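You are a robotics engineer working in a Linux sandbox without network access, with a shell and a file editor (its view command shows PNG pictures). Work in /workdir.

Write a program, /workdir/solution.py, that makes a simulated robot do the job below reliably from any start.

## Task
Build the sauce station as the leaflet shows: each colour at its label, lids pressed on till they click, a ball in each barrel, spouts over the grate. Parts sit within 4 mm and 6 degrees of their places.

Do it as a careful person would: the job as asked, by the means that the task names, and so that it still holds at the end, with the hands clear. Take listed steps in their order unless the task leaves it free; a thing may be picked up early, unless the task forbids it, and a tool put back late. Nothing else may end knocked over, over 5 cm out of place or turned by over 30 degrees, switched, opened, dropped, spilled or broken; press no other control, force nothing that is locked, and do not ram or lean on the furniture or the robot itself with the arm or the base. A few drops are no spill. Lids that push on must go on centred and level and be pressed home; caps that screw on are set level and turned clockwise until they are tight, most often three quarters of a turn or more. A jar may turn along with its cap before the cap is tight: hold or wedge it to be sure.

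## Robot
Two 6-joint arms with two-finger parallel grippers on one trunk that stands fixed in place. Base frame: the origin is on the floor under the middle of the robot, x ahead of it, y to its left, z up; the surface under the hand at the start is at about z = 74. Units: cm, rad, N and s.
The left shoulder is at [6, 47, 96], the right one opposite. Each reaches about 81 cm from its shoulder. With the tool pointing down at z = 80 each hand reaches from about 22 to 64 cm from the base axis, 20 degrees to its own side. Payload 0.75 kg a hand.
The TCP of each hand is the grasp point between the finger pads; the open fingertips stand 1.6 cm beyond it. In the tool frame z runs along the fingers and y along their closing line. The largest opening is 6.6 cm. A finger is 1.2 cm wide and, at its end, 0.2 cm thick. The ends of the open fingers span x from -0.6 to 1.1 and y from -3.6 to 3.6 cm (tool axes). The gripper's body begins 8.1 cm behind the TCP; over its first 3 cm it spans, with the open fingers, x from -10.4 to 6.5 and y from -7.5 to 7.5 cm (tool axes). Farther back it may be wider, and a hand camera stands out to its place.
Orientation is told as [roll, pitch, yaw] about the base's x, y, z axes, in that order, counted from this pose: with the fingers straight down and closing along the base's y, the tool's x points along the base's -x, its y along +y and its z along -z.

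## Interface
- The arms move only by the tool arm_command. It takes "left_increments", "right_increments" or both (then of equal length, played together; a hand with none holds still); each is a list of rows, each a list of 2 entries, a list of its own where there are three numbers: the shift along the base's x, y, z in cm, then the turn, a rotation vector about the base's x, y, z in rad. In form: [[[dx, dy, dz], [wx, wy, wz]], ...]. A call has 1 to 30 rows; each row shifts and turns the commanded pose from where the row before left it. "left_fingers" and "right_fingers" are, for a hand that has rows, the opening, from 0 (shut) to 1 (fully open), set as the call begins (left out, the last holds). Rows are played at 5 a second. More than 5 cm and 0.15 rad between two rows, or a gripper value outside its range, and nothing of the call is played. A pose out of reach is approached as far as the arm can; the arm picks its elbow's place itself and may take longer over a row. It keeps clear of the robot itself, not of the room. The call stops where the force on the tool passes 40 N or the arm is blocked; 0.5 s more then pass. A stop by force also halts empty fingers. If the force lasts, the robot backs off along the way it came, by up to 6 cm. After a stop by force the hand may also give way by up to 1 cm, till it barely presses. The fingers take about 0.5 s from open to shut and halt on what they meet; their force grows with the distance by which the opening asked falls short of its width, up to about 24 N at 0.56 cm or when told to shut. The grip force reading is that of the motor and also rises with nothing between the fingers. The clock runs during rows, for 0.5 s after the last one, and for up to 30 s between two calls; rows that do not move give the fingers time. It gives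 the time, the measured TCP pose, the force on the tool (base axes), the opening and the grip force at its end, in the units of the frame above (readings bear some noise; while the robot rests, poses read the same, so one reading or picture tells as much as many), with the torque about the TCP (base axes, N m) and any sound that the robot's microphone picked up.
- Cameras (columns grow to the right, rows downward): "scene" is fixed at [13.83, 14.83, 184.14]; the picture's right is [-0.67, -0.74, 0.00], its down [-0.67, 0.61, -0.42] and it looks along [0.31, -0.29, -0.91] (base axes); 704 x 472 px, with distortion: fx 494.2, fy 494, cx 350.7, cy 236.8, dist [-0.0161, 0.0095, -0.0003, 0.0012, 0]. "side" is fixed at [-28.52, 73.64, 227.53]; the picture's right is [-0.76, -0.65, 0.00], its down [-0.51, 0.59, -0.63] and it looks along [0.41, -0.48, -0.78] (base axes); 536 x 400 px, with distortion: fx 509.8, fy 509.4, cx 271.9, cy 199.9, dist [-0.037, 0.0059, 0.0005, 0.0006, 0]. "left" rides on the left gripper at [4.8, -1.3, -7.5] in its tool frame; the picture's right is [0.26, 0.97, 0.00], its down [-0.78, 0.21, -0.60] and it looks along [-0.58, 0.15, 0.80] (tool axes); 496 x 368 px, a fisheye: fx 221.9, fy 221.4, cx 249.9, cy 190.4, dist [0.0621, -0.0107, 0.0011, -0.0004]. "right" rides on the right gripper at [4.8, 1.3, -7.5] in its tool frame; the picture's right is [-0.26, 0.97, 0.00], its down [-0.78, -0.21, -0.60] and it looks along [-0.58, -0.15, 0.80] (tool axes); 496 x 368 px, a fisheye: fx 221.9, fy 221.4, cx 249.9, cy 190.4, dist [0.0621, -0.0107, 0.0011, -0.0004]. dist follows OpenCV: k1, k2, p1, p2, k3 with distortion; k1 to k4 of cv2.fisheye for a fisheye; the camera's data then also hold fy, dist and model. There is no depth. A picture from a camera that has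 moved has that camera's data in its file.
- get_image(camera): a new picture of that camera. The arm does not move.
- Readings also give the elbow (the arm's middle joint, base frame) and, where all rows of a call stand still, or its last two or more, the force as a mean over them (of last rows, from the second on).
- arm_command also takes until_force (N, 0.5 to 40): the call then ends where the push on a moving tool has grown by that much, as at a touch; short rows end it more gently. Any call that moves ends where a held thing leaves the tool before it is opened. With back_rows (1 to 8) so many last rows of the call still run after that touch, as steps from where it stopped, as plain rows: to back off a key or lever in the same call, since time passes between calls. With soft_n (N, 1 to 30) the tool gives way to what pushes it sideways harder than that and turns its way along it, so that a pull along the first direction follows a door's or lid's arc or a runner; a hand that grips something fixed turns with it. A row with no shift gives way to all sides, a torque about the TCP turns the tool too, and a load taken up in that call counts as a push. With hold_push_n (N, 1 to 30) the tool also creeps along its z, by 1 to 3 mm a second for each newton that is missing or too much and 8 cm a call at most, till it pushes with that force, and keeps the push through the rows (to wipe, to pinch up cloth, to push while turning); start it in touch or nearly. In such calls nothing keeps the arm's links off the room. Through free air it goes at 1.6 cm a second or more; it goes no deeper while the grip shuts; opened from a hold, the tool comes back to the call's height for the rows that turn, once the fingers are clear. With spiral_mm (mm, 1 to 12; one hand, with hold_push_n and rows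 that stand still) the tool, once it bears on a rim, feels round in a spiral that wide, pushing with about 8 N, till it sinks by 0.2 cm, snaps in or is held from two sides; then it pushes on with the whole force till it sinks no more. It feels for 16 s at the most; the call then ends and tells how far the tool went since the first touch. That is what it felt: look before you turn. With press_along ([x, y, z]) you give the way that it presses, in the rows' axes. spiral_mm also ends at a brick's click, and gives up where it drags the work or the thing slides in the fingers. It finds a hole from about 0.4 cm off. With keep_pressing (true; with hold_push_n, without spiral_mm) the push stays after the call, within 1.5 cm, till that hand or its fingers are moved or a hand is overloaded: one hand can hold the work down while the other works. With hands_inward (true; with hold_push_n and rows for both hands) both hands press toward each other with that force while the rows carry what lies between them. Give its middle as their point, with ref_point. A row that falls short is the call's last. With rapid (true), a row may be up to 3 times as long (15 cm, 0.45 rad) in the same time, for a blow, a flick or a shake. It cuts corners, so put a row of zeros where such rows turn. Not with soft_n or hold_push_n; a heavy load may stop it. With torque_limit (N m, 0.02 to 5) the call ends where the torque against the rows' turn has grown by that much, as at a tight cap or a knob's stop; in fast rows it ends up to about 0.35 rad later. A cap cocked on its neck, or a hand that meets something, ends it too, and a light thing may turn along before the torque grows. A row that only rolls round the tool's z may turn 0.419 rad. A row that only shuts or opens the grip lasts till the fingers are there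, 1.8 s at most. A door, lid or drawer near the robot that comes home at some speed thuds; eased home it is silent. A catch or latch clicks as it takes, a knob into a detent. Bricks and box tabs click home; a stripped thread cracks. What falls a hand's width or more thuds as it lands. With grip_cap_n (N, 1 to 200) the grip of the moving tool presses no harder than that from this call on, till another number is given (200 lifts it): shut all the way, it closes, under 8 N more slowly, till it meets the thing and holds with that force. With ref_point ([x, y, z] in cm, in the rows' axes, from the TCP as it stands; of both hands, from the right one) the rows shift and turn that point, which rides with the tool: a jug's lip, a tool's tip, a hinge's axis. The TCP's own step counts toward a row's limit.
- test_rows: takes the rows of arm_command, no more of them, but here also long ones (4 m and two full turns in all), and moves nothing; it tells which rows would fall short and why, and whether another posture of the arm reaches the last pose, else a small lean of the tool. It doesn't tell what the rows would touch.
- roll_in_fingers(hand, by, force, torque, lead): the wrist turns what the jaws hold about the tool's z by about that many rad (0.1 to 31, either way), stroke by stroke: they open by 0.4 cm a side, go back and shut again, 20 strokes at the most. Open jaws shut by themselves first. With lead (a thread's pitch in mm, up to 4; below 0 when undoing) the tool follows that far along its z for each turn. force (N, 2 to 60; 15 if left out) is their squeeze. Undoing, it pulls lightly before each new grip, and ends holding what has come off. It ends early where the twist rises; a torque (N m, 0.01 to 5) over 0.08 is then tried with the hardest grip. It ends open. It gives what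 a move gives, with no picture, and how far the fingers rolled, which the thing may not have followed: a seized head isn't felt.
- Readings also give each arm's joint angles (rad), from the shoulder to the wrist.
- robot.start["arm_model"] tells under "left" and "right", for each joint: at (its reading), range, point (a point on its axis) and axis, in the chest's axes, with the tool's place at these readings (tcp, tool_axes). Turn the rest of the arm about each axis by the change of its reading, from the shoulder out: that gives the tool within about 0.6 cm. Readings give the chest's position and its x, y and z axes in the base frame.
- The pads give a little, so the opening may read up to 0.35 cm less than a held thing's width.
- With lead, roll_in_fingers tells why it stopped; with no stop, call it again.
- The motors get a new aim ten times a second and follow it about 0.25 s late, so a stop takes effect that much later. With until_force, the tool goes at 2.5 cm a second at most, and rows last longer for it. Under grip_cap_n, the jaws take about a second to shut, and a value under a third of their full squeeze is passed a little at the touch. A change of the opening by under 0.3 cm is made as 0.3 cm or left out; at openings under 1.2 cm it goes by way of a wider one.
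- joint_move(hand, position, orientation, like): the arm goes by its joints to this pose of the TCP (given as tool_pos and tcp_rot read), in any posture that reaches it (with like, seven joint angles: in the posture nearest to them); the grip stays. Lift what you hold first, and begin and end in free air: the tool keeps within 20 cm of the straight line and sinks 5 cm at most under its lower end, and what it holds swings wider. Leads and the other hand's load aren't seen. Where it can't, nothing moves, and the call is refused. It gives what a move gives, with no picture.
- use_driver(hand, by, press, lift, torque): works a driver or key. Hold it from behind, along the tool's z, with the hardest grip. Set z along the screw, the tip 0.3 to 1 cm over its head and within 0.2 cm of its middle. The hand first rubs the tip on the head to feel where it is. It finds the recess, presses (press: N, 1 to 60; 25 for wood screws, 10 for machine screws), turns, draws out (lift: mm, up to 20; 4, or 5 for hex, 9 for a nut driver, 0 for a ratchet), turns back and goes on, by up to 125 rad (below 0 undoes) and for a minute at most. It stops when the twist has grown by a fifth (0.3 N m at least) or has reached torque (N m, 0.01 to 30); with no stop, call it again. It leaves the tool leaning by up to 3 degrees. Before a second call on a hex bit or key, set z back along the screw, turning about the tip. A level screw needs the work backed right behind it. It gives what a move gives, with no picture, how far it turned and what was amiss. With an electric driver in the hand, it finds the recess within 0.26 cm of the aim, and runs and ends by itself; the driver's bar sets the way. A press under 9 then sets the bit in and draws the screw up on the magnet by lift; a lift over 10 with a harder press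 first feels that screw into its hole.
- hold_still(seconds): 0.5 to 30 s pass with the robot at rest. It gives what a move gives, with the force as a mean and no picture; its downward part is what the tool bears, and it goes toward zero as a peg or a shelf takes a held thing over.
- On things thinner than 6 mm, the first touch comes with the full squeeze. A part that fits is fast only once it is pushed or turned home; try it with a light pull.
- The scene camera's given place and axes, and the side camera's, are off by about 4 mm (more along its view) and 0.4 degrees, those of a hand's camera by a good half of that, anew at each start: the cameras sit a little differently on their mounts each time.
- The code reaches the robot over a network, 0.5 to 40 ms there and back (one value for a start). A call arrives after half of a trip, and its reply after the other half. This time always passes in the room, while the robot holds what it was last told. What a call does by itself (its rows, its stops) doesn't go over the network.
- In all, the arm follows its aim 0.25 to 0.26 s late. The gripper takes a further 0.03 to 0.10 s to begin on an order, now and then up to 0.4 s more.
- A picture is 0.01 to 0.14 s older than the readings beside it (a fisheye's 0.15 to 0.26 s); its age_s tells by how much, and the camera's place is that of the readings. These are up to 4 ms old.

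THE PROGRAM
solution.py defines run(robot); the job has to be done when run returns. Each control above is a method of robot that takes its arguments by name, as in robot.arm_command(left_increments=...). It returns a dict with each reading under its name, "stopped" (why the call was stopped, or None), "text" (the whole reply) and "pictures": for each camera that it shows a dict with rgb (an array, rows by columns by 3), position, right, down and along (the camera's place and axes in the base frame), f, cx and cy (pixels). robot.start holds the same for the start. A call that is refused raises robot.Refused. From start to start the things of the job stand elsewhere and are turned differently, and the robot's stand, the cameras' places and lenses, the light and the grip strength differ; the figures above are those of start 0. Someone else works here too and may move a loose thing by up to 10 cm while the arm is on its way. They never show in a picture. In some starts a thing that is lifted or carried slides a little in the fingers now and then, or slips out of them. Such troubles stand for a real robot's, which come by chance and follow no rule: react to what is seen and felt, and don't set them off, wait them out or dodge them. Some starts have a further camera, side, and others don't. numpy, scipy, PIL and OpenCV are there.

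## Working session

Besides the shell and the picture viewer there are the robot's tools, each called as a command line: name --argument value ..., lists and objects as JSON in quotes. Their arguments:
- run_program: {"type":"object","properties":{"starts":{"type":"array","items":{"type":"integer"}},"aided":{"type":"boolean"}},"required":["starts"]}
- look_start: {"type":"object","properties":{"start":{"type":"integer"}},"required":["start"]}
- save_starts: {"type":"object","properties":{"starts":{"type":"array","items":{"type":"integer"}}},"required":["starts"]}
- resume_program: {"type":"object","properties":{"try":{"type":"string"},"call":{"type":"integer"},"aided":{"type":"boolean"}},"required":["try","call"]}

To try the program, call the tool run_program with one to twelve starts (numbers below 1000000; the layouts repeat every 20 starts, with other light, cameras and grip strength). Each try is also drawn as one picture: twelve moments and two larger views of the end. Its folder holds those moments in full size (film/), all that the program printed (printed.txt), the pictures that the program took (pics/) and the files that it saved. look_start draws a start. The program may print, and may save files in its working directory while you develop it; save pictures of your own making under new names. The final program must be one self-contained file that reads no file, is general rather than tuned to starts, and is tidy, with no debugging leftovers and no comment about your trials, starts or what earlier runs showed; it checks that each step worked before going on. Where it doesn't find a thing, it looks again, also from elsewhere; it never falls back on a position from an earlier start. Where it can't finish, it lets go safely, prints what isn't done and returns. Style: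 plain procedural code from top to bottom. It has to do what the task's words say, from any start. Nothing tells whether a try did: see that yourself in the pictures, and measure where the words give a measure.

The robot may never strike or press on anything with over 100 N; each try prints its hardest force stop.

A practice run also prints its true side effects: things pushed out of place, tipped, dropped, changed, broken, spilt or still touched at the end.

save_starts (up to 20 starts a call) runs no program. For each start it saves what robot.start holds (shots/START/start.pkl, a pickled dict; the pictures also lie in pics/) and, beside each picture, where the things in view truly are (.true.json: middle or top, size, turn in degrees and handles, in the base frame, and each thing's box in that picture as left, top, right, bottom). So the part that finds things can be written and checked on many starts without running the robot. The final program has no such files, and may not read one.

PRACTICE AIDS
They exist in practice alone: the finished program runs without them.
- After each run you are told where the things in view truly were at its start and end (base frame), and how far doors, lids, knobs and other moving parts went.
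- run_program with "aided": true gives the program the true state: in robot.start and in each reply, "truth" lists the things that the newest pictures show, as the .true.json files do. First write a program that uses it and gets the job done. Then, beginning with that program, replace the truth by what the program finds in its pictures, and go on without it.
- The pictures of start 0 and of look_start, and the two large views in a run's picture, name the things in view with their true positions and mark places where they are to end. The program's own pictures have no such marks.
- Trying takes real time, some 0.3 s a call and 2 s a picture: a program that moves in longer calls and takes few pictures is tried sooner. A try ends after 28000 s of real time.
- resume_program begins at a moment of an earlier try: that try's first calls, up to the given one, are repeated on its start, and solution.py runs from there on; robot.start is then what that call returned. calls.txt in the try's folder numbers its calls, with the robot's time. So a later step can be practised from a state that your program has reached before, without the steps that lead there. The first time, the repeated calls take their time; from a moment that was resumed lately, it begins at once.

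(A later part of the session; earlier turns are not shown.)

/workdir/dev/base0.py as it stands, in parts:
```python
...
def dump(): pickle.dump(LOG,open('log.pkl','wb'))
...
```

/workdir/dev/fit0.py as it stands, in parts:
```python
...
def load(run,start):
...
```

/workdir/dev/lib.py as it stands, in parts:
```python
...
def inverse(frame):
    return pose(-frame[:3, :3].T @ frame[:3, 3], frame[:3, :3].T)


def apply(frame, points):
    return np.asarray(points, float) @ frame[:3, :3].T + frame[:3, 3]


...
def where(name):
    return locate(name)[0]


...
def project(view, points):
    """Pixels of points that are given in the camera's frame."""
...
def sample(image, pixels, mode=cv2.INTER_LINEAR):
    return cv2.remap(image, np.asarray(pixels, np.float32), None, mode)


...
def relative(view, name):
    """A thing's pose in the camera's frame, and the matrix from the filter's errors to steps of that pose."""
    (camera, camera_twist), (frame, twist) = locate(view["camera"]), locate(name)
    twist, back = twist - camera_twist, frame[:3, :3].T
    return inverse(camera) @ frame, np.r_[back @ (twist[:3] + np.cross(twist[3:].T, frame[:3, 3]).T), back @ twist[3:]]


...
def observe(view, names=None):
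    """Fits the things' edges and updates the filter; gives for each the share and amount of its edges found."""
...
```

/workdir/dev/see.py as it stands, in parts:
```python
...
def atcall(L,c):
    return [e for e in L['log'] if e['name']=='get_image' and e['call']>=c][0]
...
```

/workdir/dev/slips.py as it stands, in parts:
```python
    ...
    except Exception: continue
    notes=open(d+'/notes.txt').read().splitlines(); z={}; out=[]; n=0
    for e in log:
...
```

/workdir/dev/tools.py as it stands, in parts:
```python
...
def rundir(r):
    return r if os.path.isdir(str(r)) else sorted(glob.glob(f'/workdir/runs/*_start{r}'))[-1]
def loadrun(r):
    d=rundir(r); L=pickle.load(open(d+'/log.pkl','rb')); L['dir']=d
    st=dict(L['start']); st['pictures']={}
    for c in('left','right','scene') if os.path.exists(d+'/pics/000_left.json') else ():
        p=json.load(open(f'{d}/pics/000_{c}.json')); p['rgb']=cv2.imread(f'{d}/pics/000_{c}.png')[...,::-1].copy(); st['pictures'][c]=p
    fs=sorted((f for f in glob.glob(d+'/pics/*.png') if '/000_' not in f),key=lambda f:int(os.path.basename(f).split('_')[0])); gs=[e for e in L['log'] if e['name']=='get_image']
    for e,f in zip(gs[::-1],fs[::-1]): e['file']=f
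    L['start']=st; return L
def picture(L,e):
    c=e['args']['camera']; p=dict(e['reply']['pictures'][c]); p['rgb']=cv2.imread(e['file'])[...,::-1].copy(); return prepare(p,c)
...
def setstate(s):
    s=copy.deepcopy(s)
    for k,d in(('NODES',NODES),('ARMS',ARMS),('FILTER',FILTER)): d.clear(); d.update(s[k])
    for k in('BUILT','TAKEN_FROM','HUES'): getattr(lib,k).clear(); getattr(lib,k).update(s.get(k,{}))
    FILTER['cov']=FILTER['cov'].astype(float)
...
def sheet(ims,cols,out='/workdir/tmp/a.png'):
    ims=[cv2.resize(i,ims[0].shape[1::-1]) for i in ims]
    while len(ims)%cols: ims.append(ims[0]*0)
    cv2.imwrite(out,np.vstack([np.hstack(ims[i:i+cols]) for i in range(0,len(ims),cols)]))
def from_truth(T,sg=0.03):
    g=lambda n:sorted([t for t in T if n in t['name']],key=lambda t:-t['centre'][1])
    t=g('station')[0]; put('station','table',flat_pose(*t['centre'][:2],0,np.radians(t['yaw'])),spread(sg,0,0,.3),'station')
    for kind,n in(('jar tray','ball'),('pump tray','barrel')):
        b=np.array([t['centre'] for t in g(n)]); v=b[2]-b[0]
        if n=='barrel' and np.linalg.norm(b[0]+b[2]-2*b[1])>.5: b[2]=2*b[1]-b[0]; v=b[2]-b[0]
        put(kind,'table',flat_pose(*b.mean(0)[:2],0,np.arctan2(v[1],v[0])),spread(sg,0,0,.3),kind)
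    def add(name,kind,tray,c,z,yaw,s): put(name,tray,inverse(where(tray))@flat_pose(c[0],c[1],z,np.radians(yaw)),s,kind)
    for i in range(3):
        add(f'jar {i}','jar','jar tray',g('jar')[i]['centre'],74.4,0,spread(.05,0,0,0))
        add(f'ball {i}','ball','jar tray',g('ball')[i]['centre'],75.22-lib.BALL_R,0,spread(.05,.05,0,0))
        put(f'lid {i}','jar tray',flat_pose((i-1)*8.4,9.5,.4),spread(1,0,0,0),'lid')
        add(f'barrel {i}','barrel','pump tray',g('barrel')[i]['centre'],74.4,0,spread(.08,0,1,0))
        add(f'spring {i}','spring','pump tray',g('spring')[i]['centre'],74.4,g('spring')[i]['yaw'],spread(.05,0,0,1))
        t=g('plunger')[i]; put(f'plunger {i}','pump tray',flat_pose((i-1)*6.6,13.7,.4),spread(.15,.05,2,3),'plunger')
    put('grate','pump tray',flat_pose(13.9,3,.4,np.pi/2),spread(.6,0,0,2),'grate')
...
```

```bash
cd /workdir && cat > tmp/t24.py <<'EOF'
from see import *
import re
ims=[]; rows=[]
for d in sorted(glob.glob('/workdir/runs/'+sys.argv[1]+'*')):
    txt=open(d+'/notes.txt').read()
    calls=[(int(m[1]),m[2]) for m in re.finditer(r'\[(\d+)\] (bore|empty) ',txt)]
    last_empty=max([int(m[1]) for m in re.finditer(r'\[(\d+)\] empty\?',txt)]+[0])
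    if not calls: continue
    L=loadrun(d)
    for c,tag in calls:
        tag='empty' if c<=last_empty or tag=='empty' else 'ball'
        e=atcall(L,c); setstate(e['state']); v=picture(L,e); observe(v)
        name=min((f'barrel {i}' for i in range(3)),key=lambda n:np.linalg.norm((where(n)-where(v['camera']))[:2,3])); f=relative(v,name)[0]
        g=np.dstack(np.meshgrid(*[np.linspace(-2,2,61)]*2)); P=np.dstack([g,np.full((61,61),2.0)])
        im=sample(v['rgb'].astype(np.float32),project(v,apply(f,P)),cv2.INTER_CUBIC); rows.append((os.path.basename(d),c,tag,im,inverse(f)[:3,3],name))
pickle.dump(rows,open(f'tmp/bore{sys.argv[1]}.pkl','wb'))
for r in sorted(rows,key=lambda r:r[2]):
    im=r[3][...,::-1]; im=np.clip(im*110/np.median(im[15:46,15:46]),0,255).astype(np.uint8); im=cv2.resize(im,(110,110),interpolation=cv2.INTER_CUBIC); cv2.putText(im,f"{r[0][-3:]} {r[1]} {r[2][0]}",(2,10),0,.35,(0,255,255),1); ims.append(im)
sheet(ims,10)
print([ (r[1],np.round(r[4],1).tolist()) for r in rows][:12])
EOF
./py tmp/t24.py 018; grep -n "BALL_SEAT\|BARREL_TOP\|barrel" src/b_shapes.py; grep -n "def overhead" -A22 src/*.py
```

```text
[(514, [0.1, 0.1, 22.8]), (519, [0.0, -0.1, 22.8]), (524, [-0.2, -0.1, 23.0]), (529, [-0.3, -0.0, 22.8]), (534, [-0.1, -0.1, 23.1]), (575, [-0.1, -0.0, 22.5]), (621, [-0.1, -0.0, 23.0]), (480, [0.0, -0.2, 25.9]), (485, [0.1, 0.1, 23.0]), (490, [-0.1, -0.1, 23.1]), (495, [-0.0, -0.2, 22.9]), (500, [-0.2, 0.1, 22.9])]
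13:TUBE_R, NECK_R, FLANGE_R, FLANGE_LOW, FLANGE_HIGH, BARREL_TOP = 1.19, 1.2, 1.8, 9.81, 10.19, 11.98
15:BALL_R, BALL_SEAT, TUBE_TIP_R, ROD_TIP_R = 0.75, 2.0, 1.08, 0.68
123:        "barrel": shape([ring(NECK_R, BARREL_TOP, 22), ring(BORE_MOUTH, BARREL_TOP, 20),
124:                         ring(BORE_R, BARREL_TOP - BORE_CHAMFER, 20), ring(FLANGE_R, FLANGE_HIGH, 28),
126:                         wall(NECK_R, FLANGE_HIGH + 0.1, BARREL_TOP - 0.1, 5)],
128:                                   (0, 0, NECK_R, FLANGE_HIGH, BARREL_TOP)], mouths=[(0, 0, BORE_MOUTH, BARREL_TOP)]),
src/g_plan.py:180:def overhead(hand, point):
src/g_plan.py-181-    """The posture that has the hand's camera straight over a point and a free sight of it; None if there is none."""
src/g_plan.py-182-    mount, options = NODES[hand + " camera"]["pose"], []
src/g_plan.py-183-    balls = hand_balls(hand, FULL_WIDTH)
src/g_plan.py-184-    ahead = balls[balls[:, 2] > mount[2, 3] + 1]
src/g_plan.py-185-    for tilt, roll, height in product(1.2 * TILTS, np.radians(np.arange(-150, 151, 15)), (11, 14)):
src/g_plan.py-186-        turn = tool_turn(bearing(hand, point), tilt) @ spin(2, roll)
src/g_plan.py-187-        joints, askew = joints_for(hand, pose(point + (0, 0, height) - turn @ mount[:3, 3], turn)), np.pi - lean_of(turn @ mount[:3, :3])
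src/g_plan.py-188-        if joints is not None and askew < 0.68 and (np.hypot(*turn[:2] @ (ahead[:, :3] - mount[:3, 3]).T) > ahead[:, 3] + 0.7).all():
src/g_plan.py-189-            options.append((strain(joints) + 3 * askew ** 2 + 0.2 * roll ** 2 + 0.2 * height, joints))
src/g_plan.py-190-    gaps = least(clearances(hand, [joints for _, joints in options], FULL_WIDTH)) if options else []
src/g_plan.py-191-    return min((option for option, gap in zip(options, gaps) if gap > 1.2), key=lambda option: option[0], default=(0, None))[1]
src/g_plan.py-192-
src/g_plan.py-193-
src/g_plan.py-194-def overview(robot):
src/g_plan.py-195-    """A picture of the scene camera with both hands out of the way."""
src/g_plan.py-196-    for hand in HANDS:
src/g_plan.py-197-        travel(robot, hand, home(hand))
src/g_plan.py-198-    return photograph(robot, "scene")
```

View /workdir/tmp/a.png

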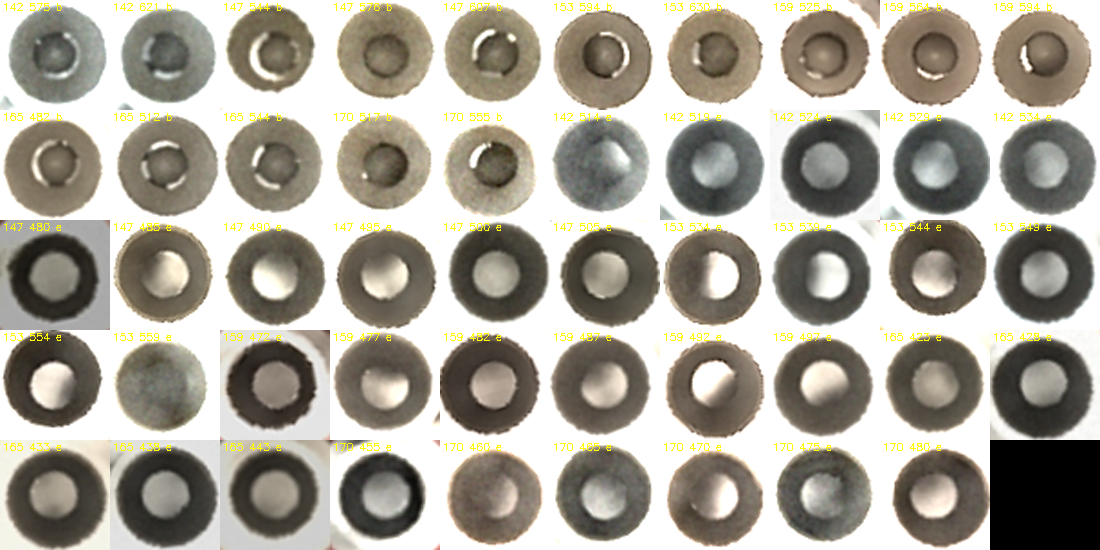

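```bash
cd /workdir && ./py tmp/t24.py 015 >/dev/null; ./py tmp/t24.py 017 > /dev/null; cat > tmp/t25.py <<'EOF'
from tools import *
rows=sum([pickle.load(open(f'tmp/bore{r}.pkl','rb')) for r in ('015','017','018')],[])
a=np.linspace(0,2*np.pi,24,endpoint=False); U=np.c_[np.cos(a),np.sin(a)]
res={}
for r in rows:
    g=r[3].mean(2).astype(np.float32)
    def at(p): return cv2.remap(g,((p[...,0]+2)*15).astype(np.float32),((p[...,1]+2)*15).astype(np.float32),cv2.INTER_LINEAR)
    sh=np.array([(x,y) for x in np.arange(-.3,.31,.1) for y in np.arange(-.3,.31,.1)])
    out={}
    for ri,ro in ((.6,.9),(.55,.95),(.6,1.0),(.6,1.15)):
      for q in (20,35,50):
        inner=at(sh[:,None]+ri*U); outer=at(sh[:,None]+ro*U)
        out[ri,ro,q]=np.percentile(np.log(outer/inner),q,axis=1).max()
    for k,v in out.items(): res.setdefault(k,{}).setdefault(r[2],[]).append(v)
for k,v in res.items(): print(k,'ball',len(v['ball']),np.round(np.sort(v['ball'])[[0,1,2,5,len(v['ball'])//2]],3),'empty',len(v['empty']),np.round(np.sort(v['empty'])[[-1,-2,-3,-4,-5]],3))
EOF
./py tmp/t25.py; grep -n "def photograph" -A22 src/d_vision.py; grep -n "def make_view" -A22 src/d_vision.py
```

```text
(0.6, 0.9, 20) ball 49 [-0.05  0.03  0.09  0.12  0.24] empty 34 [ 0.08  0.07  0.02  0.01 -0.03]
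(0.6, 0.9, 35) ball 49 [0.12 0.14 0.15 0.22 0.37] empty 34 [0.16 0.12 0.08 0.06 0.04]
(0.6, 0.9, 50) ball 49 [0.32 0.33 0.33 0.38 0.47] empty 34 [0.19 0.17 0.11 0.1  0.1 ]
(0.55, 0.95, 20) ball 49 [0.05 0.09 0.12 0.13 0.25] empty 34 [ 0.04  0.02  0.01 -0.04 -0.08]
(0.55, 0.95, 35) ball 49 [0.16 0.17 0.18 0.22 0.37] empty 34 [0.14 0.11 0.09 0.06 0.05]
(0.55, 0.95, 50) ball 49 [0.32 0.34 0.35 0.36 0.46] empty 34 [0.2  0.16 0.15 0.13 0.11]
(0.6, 1.0, 20) ball 49 [0.16 0.17 0.17 0.18 0.25] empty 34 [ 0.03 -0.01 -0.02 -0.02 -0.11]
(0.6, 1.0, 35) ball 49 [0.23 0.24 0.25 0.27 0.37] empty 34 [0.13 0.08 0.07 0.07 0.07]
(0.6, 1.0, 50) ball 49 [0.28 0.33 0.34 0.37 0.46] empty 34 [0.17 0.16 0.14 0.14 0.12]
(0.6, 1.15, 20) ball 49 [0.12 0.14 0.16 0.19 0.29] empty 34 [ 0.04  0.02 -0.05 -0.26 -0.33]
(0.6, 1.15, 35) ball 49 [0.19 0.23 0.24 0.25 0.36] empty 34 [ 0.12  0.12  0.03 -0.02 -0.03]
(0.6, 1.15, 50) ball 49 [0.23 0.29 0.3  0.33 0.46] empty 34 [0.23 0.2  0.16 0.13 0.12]Traceback (most recent call last):
  File "/workdir/tmp/t24.py", line 19, in <module>
    sheet(ims,10)
    ~~~~~^^^^^^^^
  File "/workdir/dev/tools.py", line 37, in sheet
    cv2.imwrite(out,np.vstack([np.hstack(ims[i:i+cols]) for i in range(0,len(ims),cols)]))
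                    ~~~~~~~~~^^^^^^^^^^^^^^^^^^^^^^^^^^^^^^^^^^^^^^^^^^^^^^^^^^^^^^^^^^^^
    return _nx.concatenate(arrs, 0, dtype=dtype, casting=casting)
           ~~~~~~~~~~~~~~~^^^^^^^^^^^^^^^^^^^^^^^^^^^^^^^^^^^^^^^
ValueError: need at least one array to concatenate
```

```bash
cd /workdir && awk -F'[][]' '/^\[/{c=$2+0} c>=650&&c<=740' runs/018_start170/notes.txt | sed -E 's/([0-9]\.[0-9]{2})[0-9]+/\1/g; s/ +/ /g; s/\[ /[/g' | cut -c1-150 | head -70; cat dev/calls.py
```

```text
[653] astray left {'spring 2': 0.22} 0.06
[654] align [0.02 -0.06 0.2 ] [0.06 -0.11 0.31] [0.21, 0.36] [0.54, None]
[656] astray left {'spring 2': 0.21} 0.02
[656] lowered 1.79 [0.44 0.39 1.72] 2.32 0.21
[656] MISHAP spring 2 the spring does not go in
[658] place spring 2 2 0.05
[658] tight route left -0.02 [2.36 3.65] {}
[660] astray left {'spring 2': 0.27} 0.12
[663] astray right {'spring 2': 0.27} 0.22
[663] align [0.61 -0.62 1.74] [10.85 10.79 4.19] [0.34, 0.49] [0.56, None]
[668] align [-0.09 -0.09 -0.09] [0.4 -0.2 -0.31] [0.44, 0.45] [0.6, None]
[675] align [0.09 -0.07 -0.07] [0.19 0.17 -0.71] [0.4, 0.44] [0.63, None]
[682] align [0.01 0.14 0.33] [-0.04 0.4 -0.7 ] [0.39, 0.45] [0.62, None]
[685] align [-0.04 -0.01 -0.09] [-0.06 -0.13 -0.49] [0.45, 0.45] [0.63, None]
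[687] lowered 1.79 [0.1 0.02 0.17] 0.25 0.41
[691] inspect spring 2 left 0.46
[692] inspect spring 2 right 0.61
[692] placed spring 2 [0.05 -0.05 -0.05] 0.99 39.09
[692] plan plunger 2 right 4.61 25.
[695] before plunger 2 0.58
[697] before plunger 2 0.61
[698] down [-0.13 -0.02 -0.17]
[699] at grip [0.05 0.03 0.1 ]
[700] grip plunger 3.45
[702] astray right {'plunger 2': 0.32} 0.19
[702] lifted plunger 2 0.54 3.45
[702] place plunger 2 0 inf
[702] MISHAP plunger 2 the plunger's seat is out of reach
[704] place plunger 2 0 inf
[704] MISHAP plunger 2 the plunger's seat is out of reach
[706] place plunger 2 0 inf
[706] MISHAP plunger 2 the plunger's seat is out of reach
[717] turned plunger 2 90. 0.04 0.4
[717] missing plunger 2 0.13
[717] search plunger 2 right camera [0.27 0.23 0.23 0.22] [49.69 -37.38 74.28]
[717] search plunger 2 right camera [0.28 0.27 0.27 0.25] [49.88 -37.38 74.3 ]
[719] missing plunger 2 0.05
[719] search plunger 2 right camera [0.29 0.27 0.25 0.22] [50.32 -46.74 74.29]
[719] search plunger 2 right camera [0.28 0.27 0.26 0.26] [47.69 -47.52 74.3 ]
[719] no viewpoint left
[723] search plunger 2 scene camera [0.32 0.31 0. 0. ] [40.18 -6.37 75.48]
[725] missing plunger 2 0.12
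[725] search plunger 2 right camera [0.31 0.29 0.28 0.26] [57.79 -35.65 73.89]
[725] search plunger 2 right camera [0.31 0.31 0.29 0.29] [48.26 -32.02 74.32]
[727] missing plunger 2 0.08
[727] search plunger 2 right camera [0.26 0.26 0.24 0.21] [50.13 -37.35 74.28]
[727] search plunger 2 right camera [0.27 0.27 0.26 0.25] [50.09 -37.43 74.31]
[729] missing plunger 2 0.04
[729] search plunger 2 right camera [0.26 0.24 0.24 0.22] [50.2 -46.61 74.35]
[729] search plunger 2 right camera [0.27 0.26 0.26 0.26] [47.29 -47.5 74.33]
[729] no viewpoint left
[732] search plunger 2 scene camera [0.38 0.33 0.31 0. ] [36.87 -3.22 75.48]
[734] missing plunger 2 0.11
[734] search plunger 2 right camera [0.3 0.29 0.28 0.25] [57.66 -36.38 73.89]
[734] search plunger 2 right camera [0.32 0.32 0.31 0.31] [44.23 -32.36 74.29]
[734] MISHAP plunger 2 the plunger cannot be found
[738] missing plunger 2 0.07
[738] search plunger 2 right camera [0.25 0.24 0.23 0.23] [50.18 -37.37 74.3 ]
[738] search plunger 2 right camera [0.28 0.28 0.27 0.24] [50.47 -37.35 74.28]
[740] missing plunger 2 0.04
[740] search plunger 2 right camera [0.27 0.26 0.25 0.22] [50.15 -46.8 74.3 ]
[740] search plunger 2 right camera [0.27 0.27 0.27 0.27] [47.55 -47.5 74.32]
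[740] no viewpoint left
from tools import *
L=loadrun(sys.argv[1]); a,b=int(sys.argv[2]),int(sys.argv[3])
for e in L['log']:
    if a<=e['call']<=b:
        r=e['reply']
        if e['name']=='get_image':
            if len(sys.argv)>4: print(e['call'],'pic',[(t['centre'],t['tilt']) for t in r.get('truth',[]) if sys.argv[4] in t['name']])
            continue
        h='left' if 'left_increments' in e['args'] or e['args'].get('hand')=='left' else 'right'
        rows=np.array(e['args'].get(h+'_increments',[[[0,0,0],[0,0,0]]]))
        print(e['call'],e['name'][:5],h[0],len(rows),'sum',rows.sum(0)[0],'t',r['time'],'pos',r[h+'_tool_pos'],'q',np.delete(r[h+'_joint angles'],2),'F',np.round(r[h+'_force']).astype(int),'w',r[h+'_gripper_width'],r[h+'_finger_force'],(r['stopped'] or '')[:60],r['text'].split('heard')[1][:30] if 'heard' in r['text'] else '')
```

```bash
cd /workdir && ./py dev/calls.py 170 698 717 "brown plunger" | cut -c1-200; ./py dev/see.py 170 3 360 697:plunger_2:10+ 702:plunger_2:10+ 702:plunger_2:10 709:plunger_2:10+ 717:plunger_2:14 725:plunger_2:14
```

```text
698 arm_c r 6 sum [-0.01  0.11 -3.1 ] t 1237.9 pos [51.53, -36.42, 83.22] q [ 0.19  0.37  1.95  0.24  0.4  -0.48] F [2 0 3] w 5.16 0.1  
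699 arm_c r 3 sum [0.19 0.01 0.08] t 1239.1 pos [51.64, -36.39, 83.24] q [ 0.19  0.37  1.95  0.25  0.39 -0.49] F [1 0 4] w 5.16 0.1  
700 arm_c r 6 sum [0 0 0] t 1241.0 pos [51.64, -36.37, 83.23] q [ 0.19  0.37  1.95  0.25  0.39 -0.49] F [-5 -1  3] w 3.45 33.0  
701 arm_c r 9 sum [0.35 0.02 7.94] t 1243.8 pos [51.71, -36.47, 89.38] q [ 0.19  0.25  1.89  0.17  0.56 -0.4 ] F [ 4  1 -2] w 3.45 33.0  
702 pic [([49.4, -36.6, 84.0], 12)]
703 arm_c l 6 sum [-0.   -0.02  4.9 ] t 1246.2 pos [44.51, 7.11, 98.67] q [ 0.7   0.31  1.56  0.46  0.67 -0.73] F [-1  1 -6] w 6.6 0.1  
704 arm_c r 6 sum [-0.06 -0.03  3.21] t 1248.0 pos [51.62, -36.45, 92.37] q [ 0.19  0.2   1.85  0.15  0.66 -0.38] F [-1 -1 -6] w 3.45 33.2  
705 arm_c l 6 sum [-0.06  0.07  3.15] t 1249.7 pos [44.51, 7.04, 101.73] q [ 0.7   0.29  1.49  0.41  0.75 -0.67] F [-1  0 -6] w 6.6 0.0  
706 arm_c r 6 sum [-0.15 -0.    3.05] t 1251.5 pos [51.6, -36.47, 95.41] q [ 0.19  0.15  1.8   0.14  0.75 -0.36] F [-1  0 -6] w 3.45 33.4  
707 arm_c l 6 sum [-0.16  0.06  2.96] t 1253.2 pos [44.58, 7.06, 104.63] q [ 0.7   0.27  1.42  0.38  0.84 -0.62] F [ 0  1 -5] w 6.6 0.1  
708 arm_c r 6 sum [-0.15 -0.03  3.05] t 1254.9 pos [51.7, -36.41, 98.48] q [ 0.19  0.12  1.74  0.13  0.84 -0.34] F [ 0  0 -6] w 3.45 32.9  
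709 arm_c r 8 sum [  0.08  -0.02 -10.49] t 1257.1 pos [51.8, -36.53, 89.85] q [ 0.26  0.3   1.75 -0.11  0.8  -0.14] F [ 1 -1  4] w 3.45 32.6  
710 pic [([48.9, -37.4, 84.8], 8)]
711 arm_c r 6 sum [ 0.07  0.05 -1.95] t 1259.2 pos [52.0, -36.45, 88.05] q [ 0.26  0.34  1.76 -0.12  0.75 -0.13] F [2 0 4] w 3.45 32.8  
712 arm_c r 3 sum [-0.2   0.03 -0.06] t 1260.3 pos [51.87, -36.4, 87.92] q [ 0.26  0.34  1.77 -0.12  0.75 -0.13] F [3 0 2] w 3.45 32.8  
713 arm_c r 10 sum [ 0.28 -0.23 -3.89] t 1262.8 pos [53.39, -35.83, 87.34] q [ 0.27  0.36  1.78 -0.14  0.63 -0.09] F [ 3  4 28] w 3.42 32.3  
714 arm_c r 4 sum [0 0 0] t 1264.3 pos [52.08, -36.32, 84.16] q [ 0.27  0.41  1.8  -0.15  0.64 -0.09] F [1 1 3] w 4.41 0.2  
715 arm_c r 9 sum [0.56 0.15 8.25] t 1266.7 pos [52.05, -36.46, 90.32] q [ 0.26  0.3   1.74 -0.12  0.81 -0.13] F [-2  0 -5] w 4.41 0.0  
716 arm_c r 9 sum [-7.08 -3.03  4.53] t 1269.7 pos [45.31, -39.36, 95.34] q [ 0.19  0.21  1.65  0.    1.32 -0.05] F [ 0  0 -4] w 6.6 0.0  
717 pic [([51.4, -36.6, 75.3], 82)]
```

View /workdir/tmp/a.png

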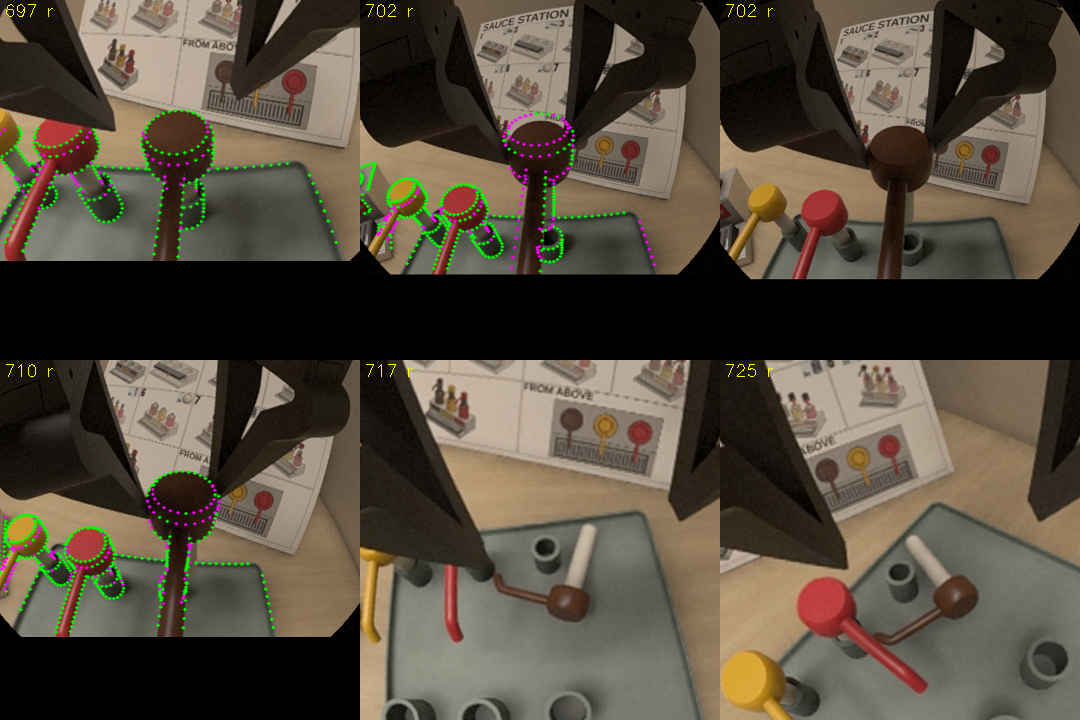

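```bash
cd /workdir && cat src/g_plan.py
```

```text
# ---------------------------------------------------------------- planning

# Where a part is held: the height on the part, the depth along the fingers, and the part's width there.
GRIPS = {"grate": (1.3, 1.05, 2 * GRATE_Y), "jar": (8.4, 0.3, 2 * JAR_R), "lid": (1.2, 0.9, 2 * LID_R),
         "barrel": (11.4, 0.9, 2 * NECK_R), "ball": (BALL_R, 1.3, 2 * BALL_R),
         "spring": (3.6, 0.6, 2 * (COIL_R + WIRE_R)), "plunger": (8.5, 0.7, 2 * HEAD_R)}
FINGER_MIDDLE = 0.3
TILTS, AROUND = np.radians(np.arange(0, 56, 5)), np.radians(np.arange(0, 360, 10))
# The leaflet behind the pump tray and the wall beside it, in that tray's frame.
SHAPES["surroundings"] = shape([line((0, 0, 0), (0, 0, 1), 1)], [((-20, 24, 0), (25, 55, 12)), ((-20, 28, 0), (25, 55, 32)),
                                                                ((29, -15, 0), (60, 55, 99))])


def true_pose(hand, joints):
    return forward(hand, joints + NODES[hand + " joints"]["pose"])[0] @ NODES[hand]["pose"]


def loaded_balls(hand, postures, width=None):
    """For each posture the arm, the gripper and what it carries, as balls."""
    balls = np.array([robot_balls(hand, joints, width) for joints in postures])
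    for name in carried(hand):
        edges = SHAPES[NODES[name]["kind"]]["edges"][::4]
        load = [np.c_[apply(true_pose(hand, joints) @ NODES[name]["pose"], edges[:, :3]), edges[:, 6]] for joints in postures]
        balls = np.concatenate([balls, load], 1)
    return balls


def clearances(hand, postures, width=None, partner=None, loaded=True):
    """For each obstacle, how near each posture comes to it; partner holds the other arm's postures."""
    balls = loaded_balls(hand, postures, width) if loaded else np.array([robot_balls(hand, joints, width) for joints in postures])
    middles, sizes = balls[..., :3], balls[..., 3]
    gaps = {"table": (middles[..., 2] - sizes).min(1) - where("table")[2, 3] - TRAY_FLOOR}
    solids = [(name, NODES[name]["kind"], name) for name in things() if not rides_on(name, hand) and not rides_on(name, OTHER[hand])]
    for name, kind, frame in solids + [("surroundings", "surroundings", "pump tray")]:
        gaps[name] = (distance_to(kind, apply(inverse(where(frame)), middles)) - sizes).min(1)
    others = loaded_balls(OTHER[hand], partner or [ARMS[OTHER[hand]]["joints"]]).reshape(-1, 4)
    gaps[OTHER[hand]] = np.array([(cdist(row[:, :3], others[:, :3]) - row[:, 3:] - others[:, 3]).min() for row in balls]) - 2
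    return gaps


def least(gaps):
    return np.min(list(gaps.values()), 0)


def strain(joints):
    """A cost that grows as the arm nears the ends of its range."""
    room = np.minimum(joints - JOINT_LOW, JOINT_HIGH - joints)
    return 2 * (np.maximum(1 - room / (0.3, 0.2, 0.35, 0.5, 0.35, 0.5), 0) ** 2).sum() + 0.25 * joints[3] ** 2


def raised(hand, joints, height):
    """The posture with the tool higher, and drawn in where the arm would not reach."""
    tool = true_pose(hand, joints)
    inward = unit((SHOULDER[hand] - tool[:3, 3]) * (1, 1, 0))
    for back in np.linspace(0, 5, 26) ** 2:
        higher = joints_for(hand, shifted(tool, back * inward + (0, 0, height)))
        if higher is not None:
            return higher
    return joints


def rise(robot, hand, height, width=None):
    follow(robot, hand, [raised(hand, ARMS[hand]["joints"], part) for part in np.linspace(0, height, int(height) + 2)[1:]], width, False)


def route(hand, goal, width):
    """A path of the joints to a posture: up, across and down, as low as leaves room all the way."""
    start, best = ARMS[hand]["joints"], (-np.inf, None)
    ends = least(clearances(hand, [start, goal], width))
    for up, down in sorted(product((0, 4, 8, 13, 20), repeat=2), key=sum):
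        first, last = raised(hand, start, up) if up else start, raised(hand, goal, down) if down else goal
        legs = [swing_path(start, first, 2.2) if up else [], swing_path(first, last), swing_path(last, goal, 2.2) if down else []]
        path = sum(legs, [])
        places = np.array([forward(hand, joints)[0][:3, 3] for joints in path])
        aside = [np.linalg.norm((places - forward(hand, end)[0][:3, 3])[:, :2], axis=1) for end in (start, goal)]
        wanted = np.minimum(np.minimum(ends[0] + 0.3 * aside[0], ends[1] + 0.3 * aside[1]), 3) - 0.25
        spare = (least(clearances(hand, path, width)) - wanted).min()
        if spare > best[0]:
            best = (spare, path)
        if spare > 0:
            break
    if best[0] < 0: note("tight route", hand, best[0], ends, {k: round(float(v.min()), 1) for k, v in clearances(hand, best[1], width).items() if v.min() < 1})  #dev
    return best[1]


def travel(robot, hand, goal, width=None):
    widest = None if width is None else max(width, ARMS[hand]["width"])
    follow(robot, hand, route(hand, goal, widest), width)


def home(hand):
    return joints_for(hand, pose(SHOULDER[hand] + (24, 3 * np.sign(SHOULDER[hand][1]), 10), tool_turn(0, 0.1)))


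def grip_on(kind, tilt, azimuth, along=0.0):
    """The tool's pose in a part's frame."""
    height, depth, _ = GRIPS[kind]
    turn = tool_turn(azimuth, tilt)
    return pose((along, 0, height) - turn @ (FINGER_MIDDLE, 0, depth), turn)


def opening(kind, room):
    return min(GRIPS[kind][2] + 2 * room, FULL_WIDTH)


def posture_costs(hand, tools, width, lifts):
    """How awkward each tool pose is, with the way up from it; infinite where it cannot be had."""
    costs, postures, owners = np.full(len(tools), np.inf), [], []
    for index, tool in enumerate(tools):
        aside = wrap(yaw_of(tool @ pose(turn=TOOL_DOWN)) - bearing(hand, tool[:3, 3]))
        column = [joints_for(hand, shifted(tool, (0, 0, lift))) for lift in lifts] if abs(aside) < 1.9 else [None]
        if all(joints is not None for joints in column):
            costs[index] = max(map(strain, column)) + 0.6 * aside ** 2
            postures, owners = postures + column[:2], owners + [index] * 2
    if postures:
        gaps = clearances(hand, postures, width, [home(OTHER[hand])], loaded=False)
        crowding = sum(3 * np.maximum(1.4 - gap, 0) ** 2 * (0.3 if name == "table" else 1) for name, gap in gaps.items())
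        np.add.at(costs, owners, np.where(least(gaps) < 0.02, np.inf, crowding) * np.tile((1, 0.3), len(owners) // 2))
    return costs


def plan_grip(hand, name, goal, rise):
    """The grip, in the part's frame, that suits both the part's place and its goal; with its cost."""
    kind, here = NODES[name]["kind"], where(name)
    if kind == "grate":
        ways, around = np.array(list(product(TILTS - 0.35, (-2.5, -1.2, 0, 1.2, 2.5)))), (0, np.pi)
    else:
        ways, around = np.c_[TILTS, 0 * TILTS], AROUND
    grips = [grip_on(kind, tilt, azimuth, along * np.cos(azimuth)) for tilt, along in ways for azimuth in around]
    picks = posture_costs(hand, [here @ grip for grip in grips], opening(kind, 0.8), (0, 2.5, 5)).reshape(len(ways), -1)
    places = posture_costs(hand, [goal @ grip for grip in grips], opening(kind, 0.4), (0, 2.5, rise)).reshape(len(ways), -1)
    costs = picks + (places if kind == "plunger" else places.min() if kind == "ball" else places.min(1, keepdims=True))
    if kind == "plunger":
        costs += np.where(abs(np.sin(AROUND)) < 0.6, np.inf, 2 * np.cos(AROUND) ** 2)
    costs += ((ways - (0.4 * (kind not in ("grate", "ball")), 0)) ** 2 @ (12 if kind == "ball" else 2, 0.15))[:, None]
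    return grips[costs.argmin()], costs.min()


def eye_pose(hand, target, azimuth, down, distance):
    """The tool pose from which the hand's camera looks at a point from below the fingertips."""
    turn, ray = tool_turn(azimuth, 1.08 - down), spin(2, azimuth) @ (np.cos(down), 0, -np.sin(down))
    return pose(target - distance * ray - turn @ NODES[hand + " camera"]["pose"][:3, 3], turn)


def viewpoint(hand, points, down, distance, azimuth=None, partner=None):
    """The posture that best shows these points, from about so steeply, so far and in this direction."""
    target, options = points.mean(0), []
    azimuth = bearing(hand, target) if azimuth is None else azimuth
    for aside, steeper, farther in product(np.radians(np.arange(-60, 61, 15)), (-0.17, 0, 0.17, 0.35), (0, 4, 8, 14, 22)):
        way = bearing(hand, target) + aside
        tool = eye_pose(hand, target, way, down + steeper, distance + farther)
        joints = joints_for(hand, tool)
        if joints is not None:
            options.append((strain(joints) + 1.5 * wrap(way - azimuth) ** 2 + 8 * steeper ** 2 + 0.15 * farther, joints, tool))
    if not options:
        return None
    options.sort(key=lambda option: option[0])
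    gaps = least(clearances(hand, [joints for _, joints, _ in options], FULL_WIDTH, (partner or []) + [ARMS[OTHER[hand]]["joints"]]))
    screen, best = robot_balls(OTHER[hand], partner[0] if partner else None), (np.inf, None)
    for (cost, joints, tool), gap in zip(options, gaps):
        cost += 0.5 * max(3 - gap, 0) ** 2
        if gap > 1.2 and cost < best[0]:
            cost += 6 * (~unblocked(apply(tool, NODES[hand + " camera"]["pose"][:3, 3]), points, np.full(len(points), ""), screen)).mean()
            best = min(best, (cost, joints), key=lambda pair: pair[0])
    return best[1]


def show(robot, hand, points, down, distance, azimuth=None, partner=None):
    """Takes a picture of these points from a good place; None if there is none."""
    joints = viewpoint(hand, points, down, distance, azimuth, partner)
    if joints is None:
        note("no viewpoint", hand)  #dev
        return None
    travel(robot, hand, joints, FULL_WIDTH)
    return look(robot, hand)


def overhead(hand, point):
    """The posture that has the hand's camera straight over a point and a free sight of it; None if there is none."""
    mount, options = NODES[hand + " camera"]["pose"], []
    balls = hand_balls(hand, FULL_WIDTH)
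    ahead = balls[balls[:, 2] > mount[2, 3] + 1]
    for tilt, roll, height in product(1.2 * TILTS, np.radians(np.arange(-150, 151, 15)), (11, 14)):
        turn = tool_turn(bearing(hand, point), tilt) @ spin(2, roll)
        joints, askew = joints_for(hand, pose(point + (0, 0, height) - turn @ mount[:3, 3], turn)), np.pi - lean_of(turn @ mount[:3, :3])
        if joints is not None and askew < 0.68 and (np.hypot(*turn[:2] @ (ahead[:, :3] - mount[:3, 3]).T) > ahead[:, 3] + 0.7).all():
            options.append((strain(joints) + 3 * askew ** 2 + 0.2 * roll ** 2 + 0.2 * height, joints))
    gaps = least(clearances(hand, [joints for _, joints in options], FULL_WIDTH)) if options else []
    return min((option for option, gap in zip(options, gaps) if gap > 1.2), key=lambda option: option[0], default=(0, None))[1]


def overview(robot):
    """A picture of the scene camera with both hands out of the way."""
    for hand in HANDS:
        travel(robot, hand, home(hand))
    return photograph(robot, "scene")
```

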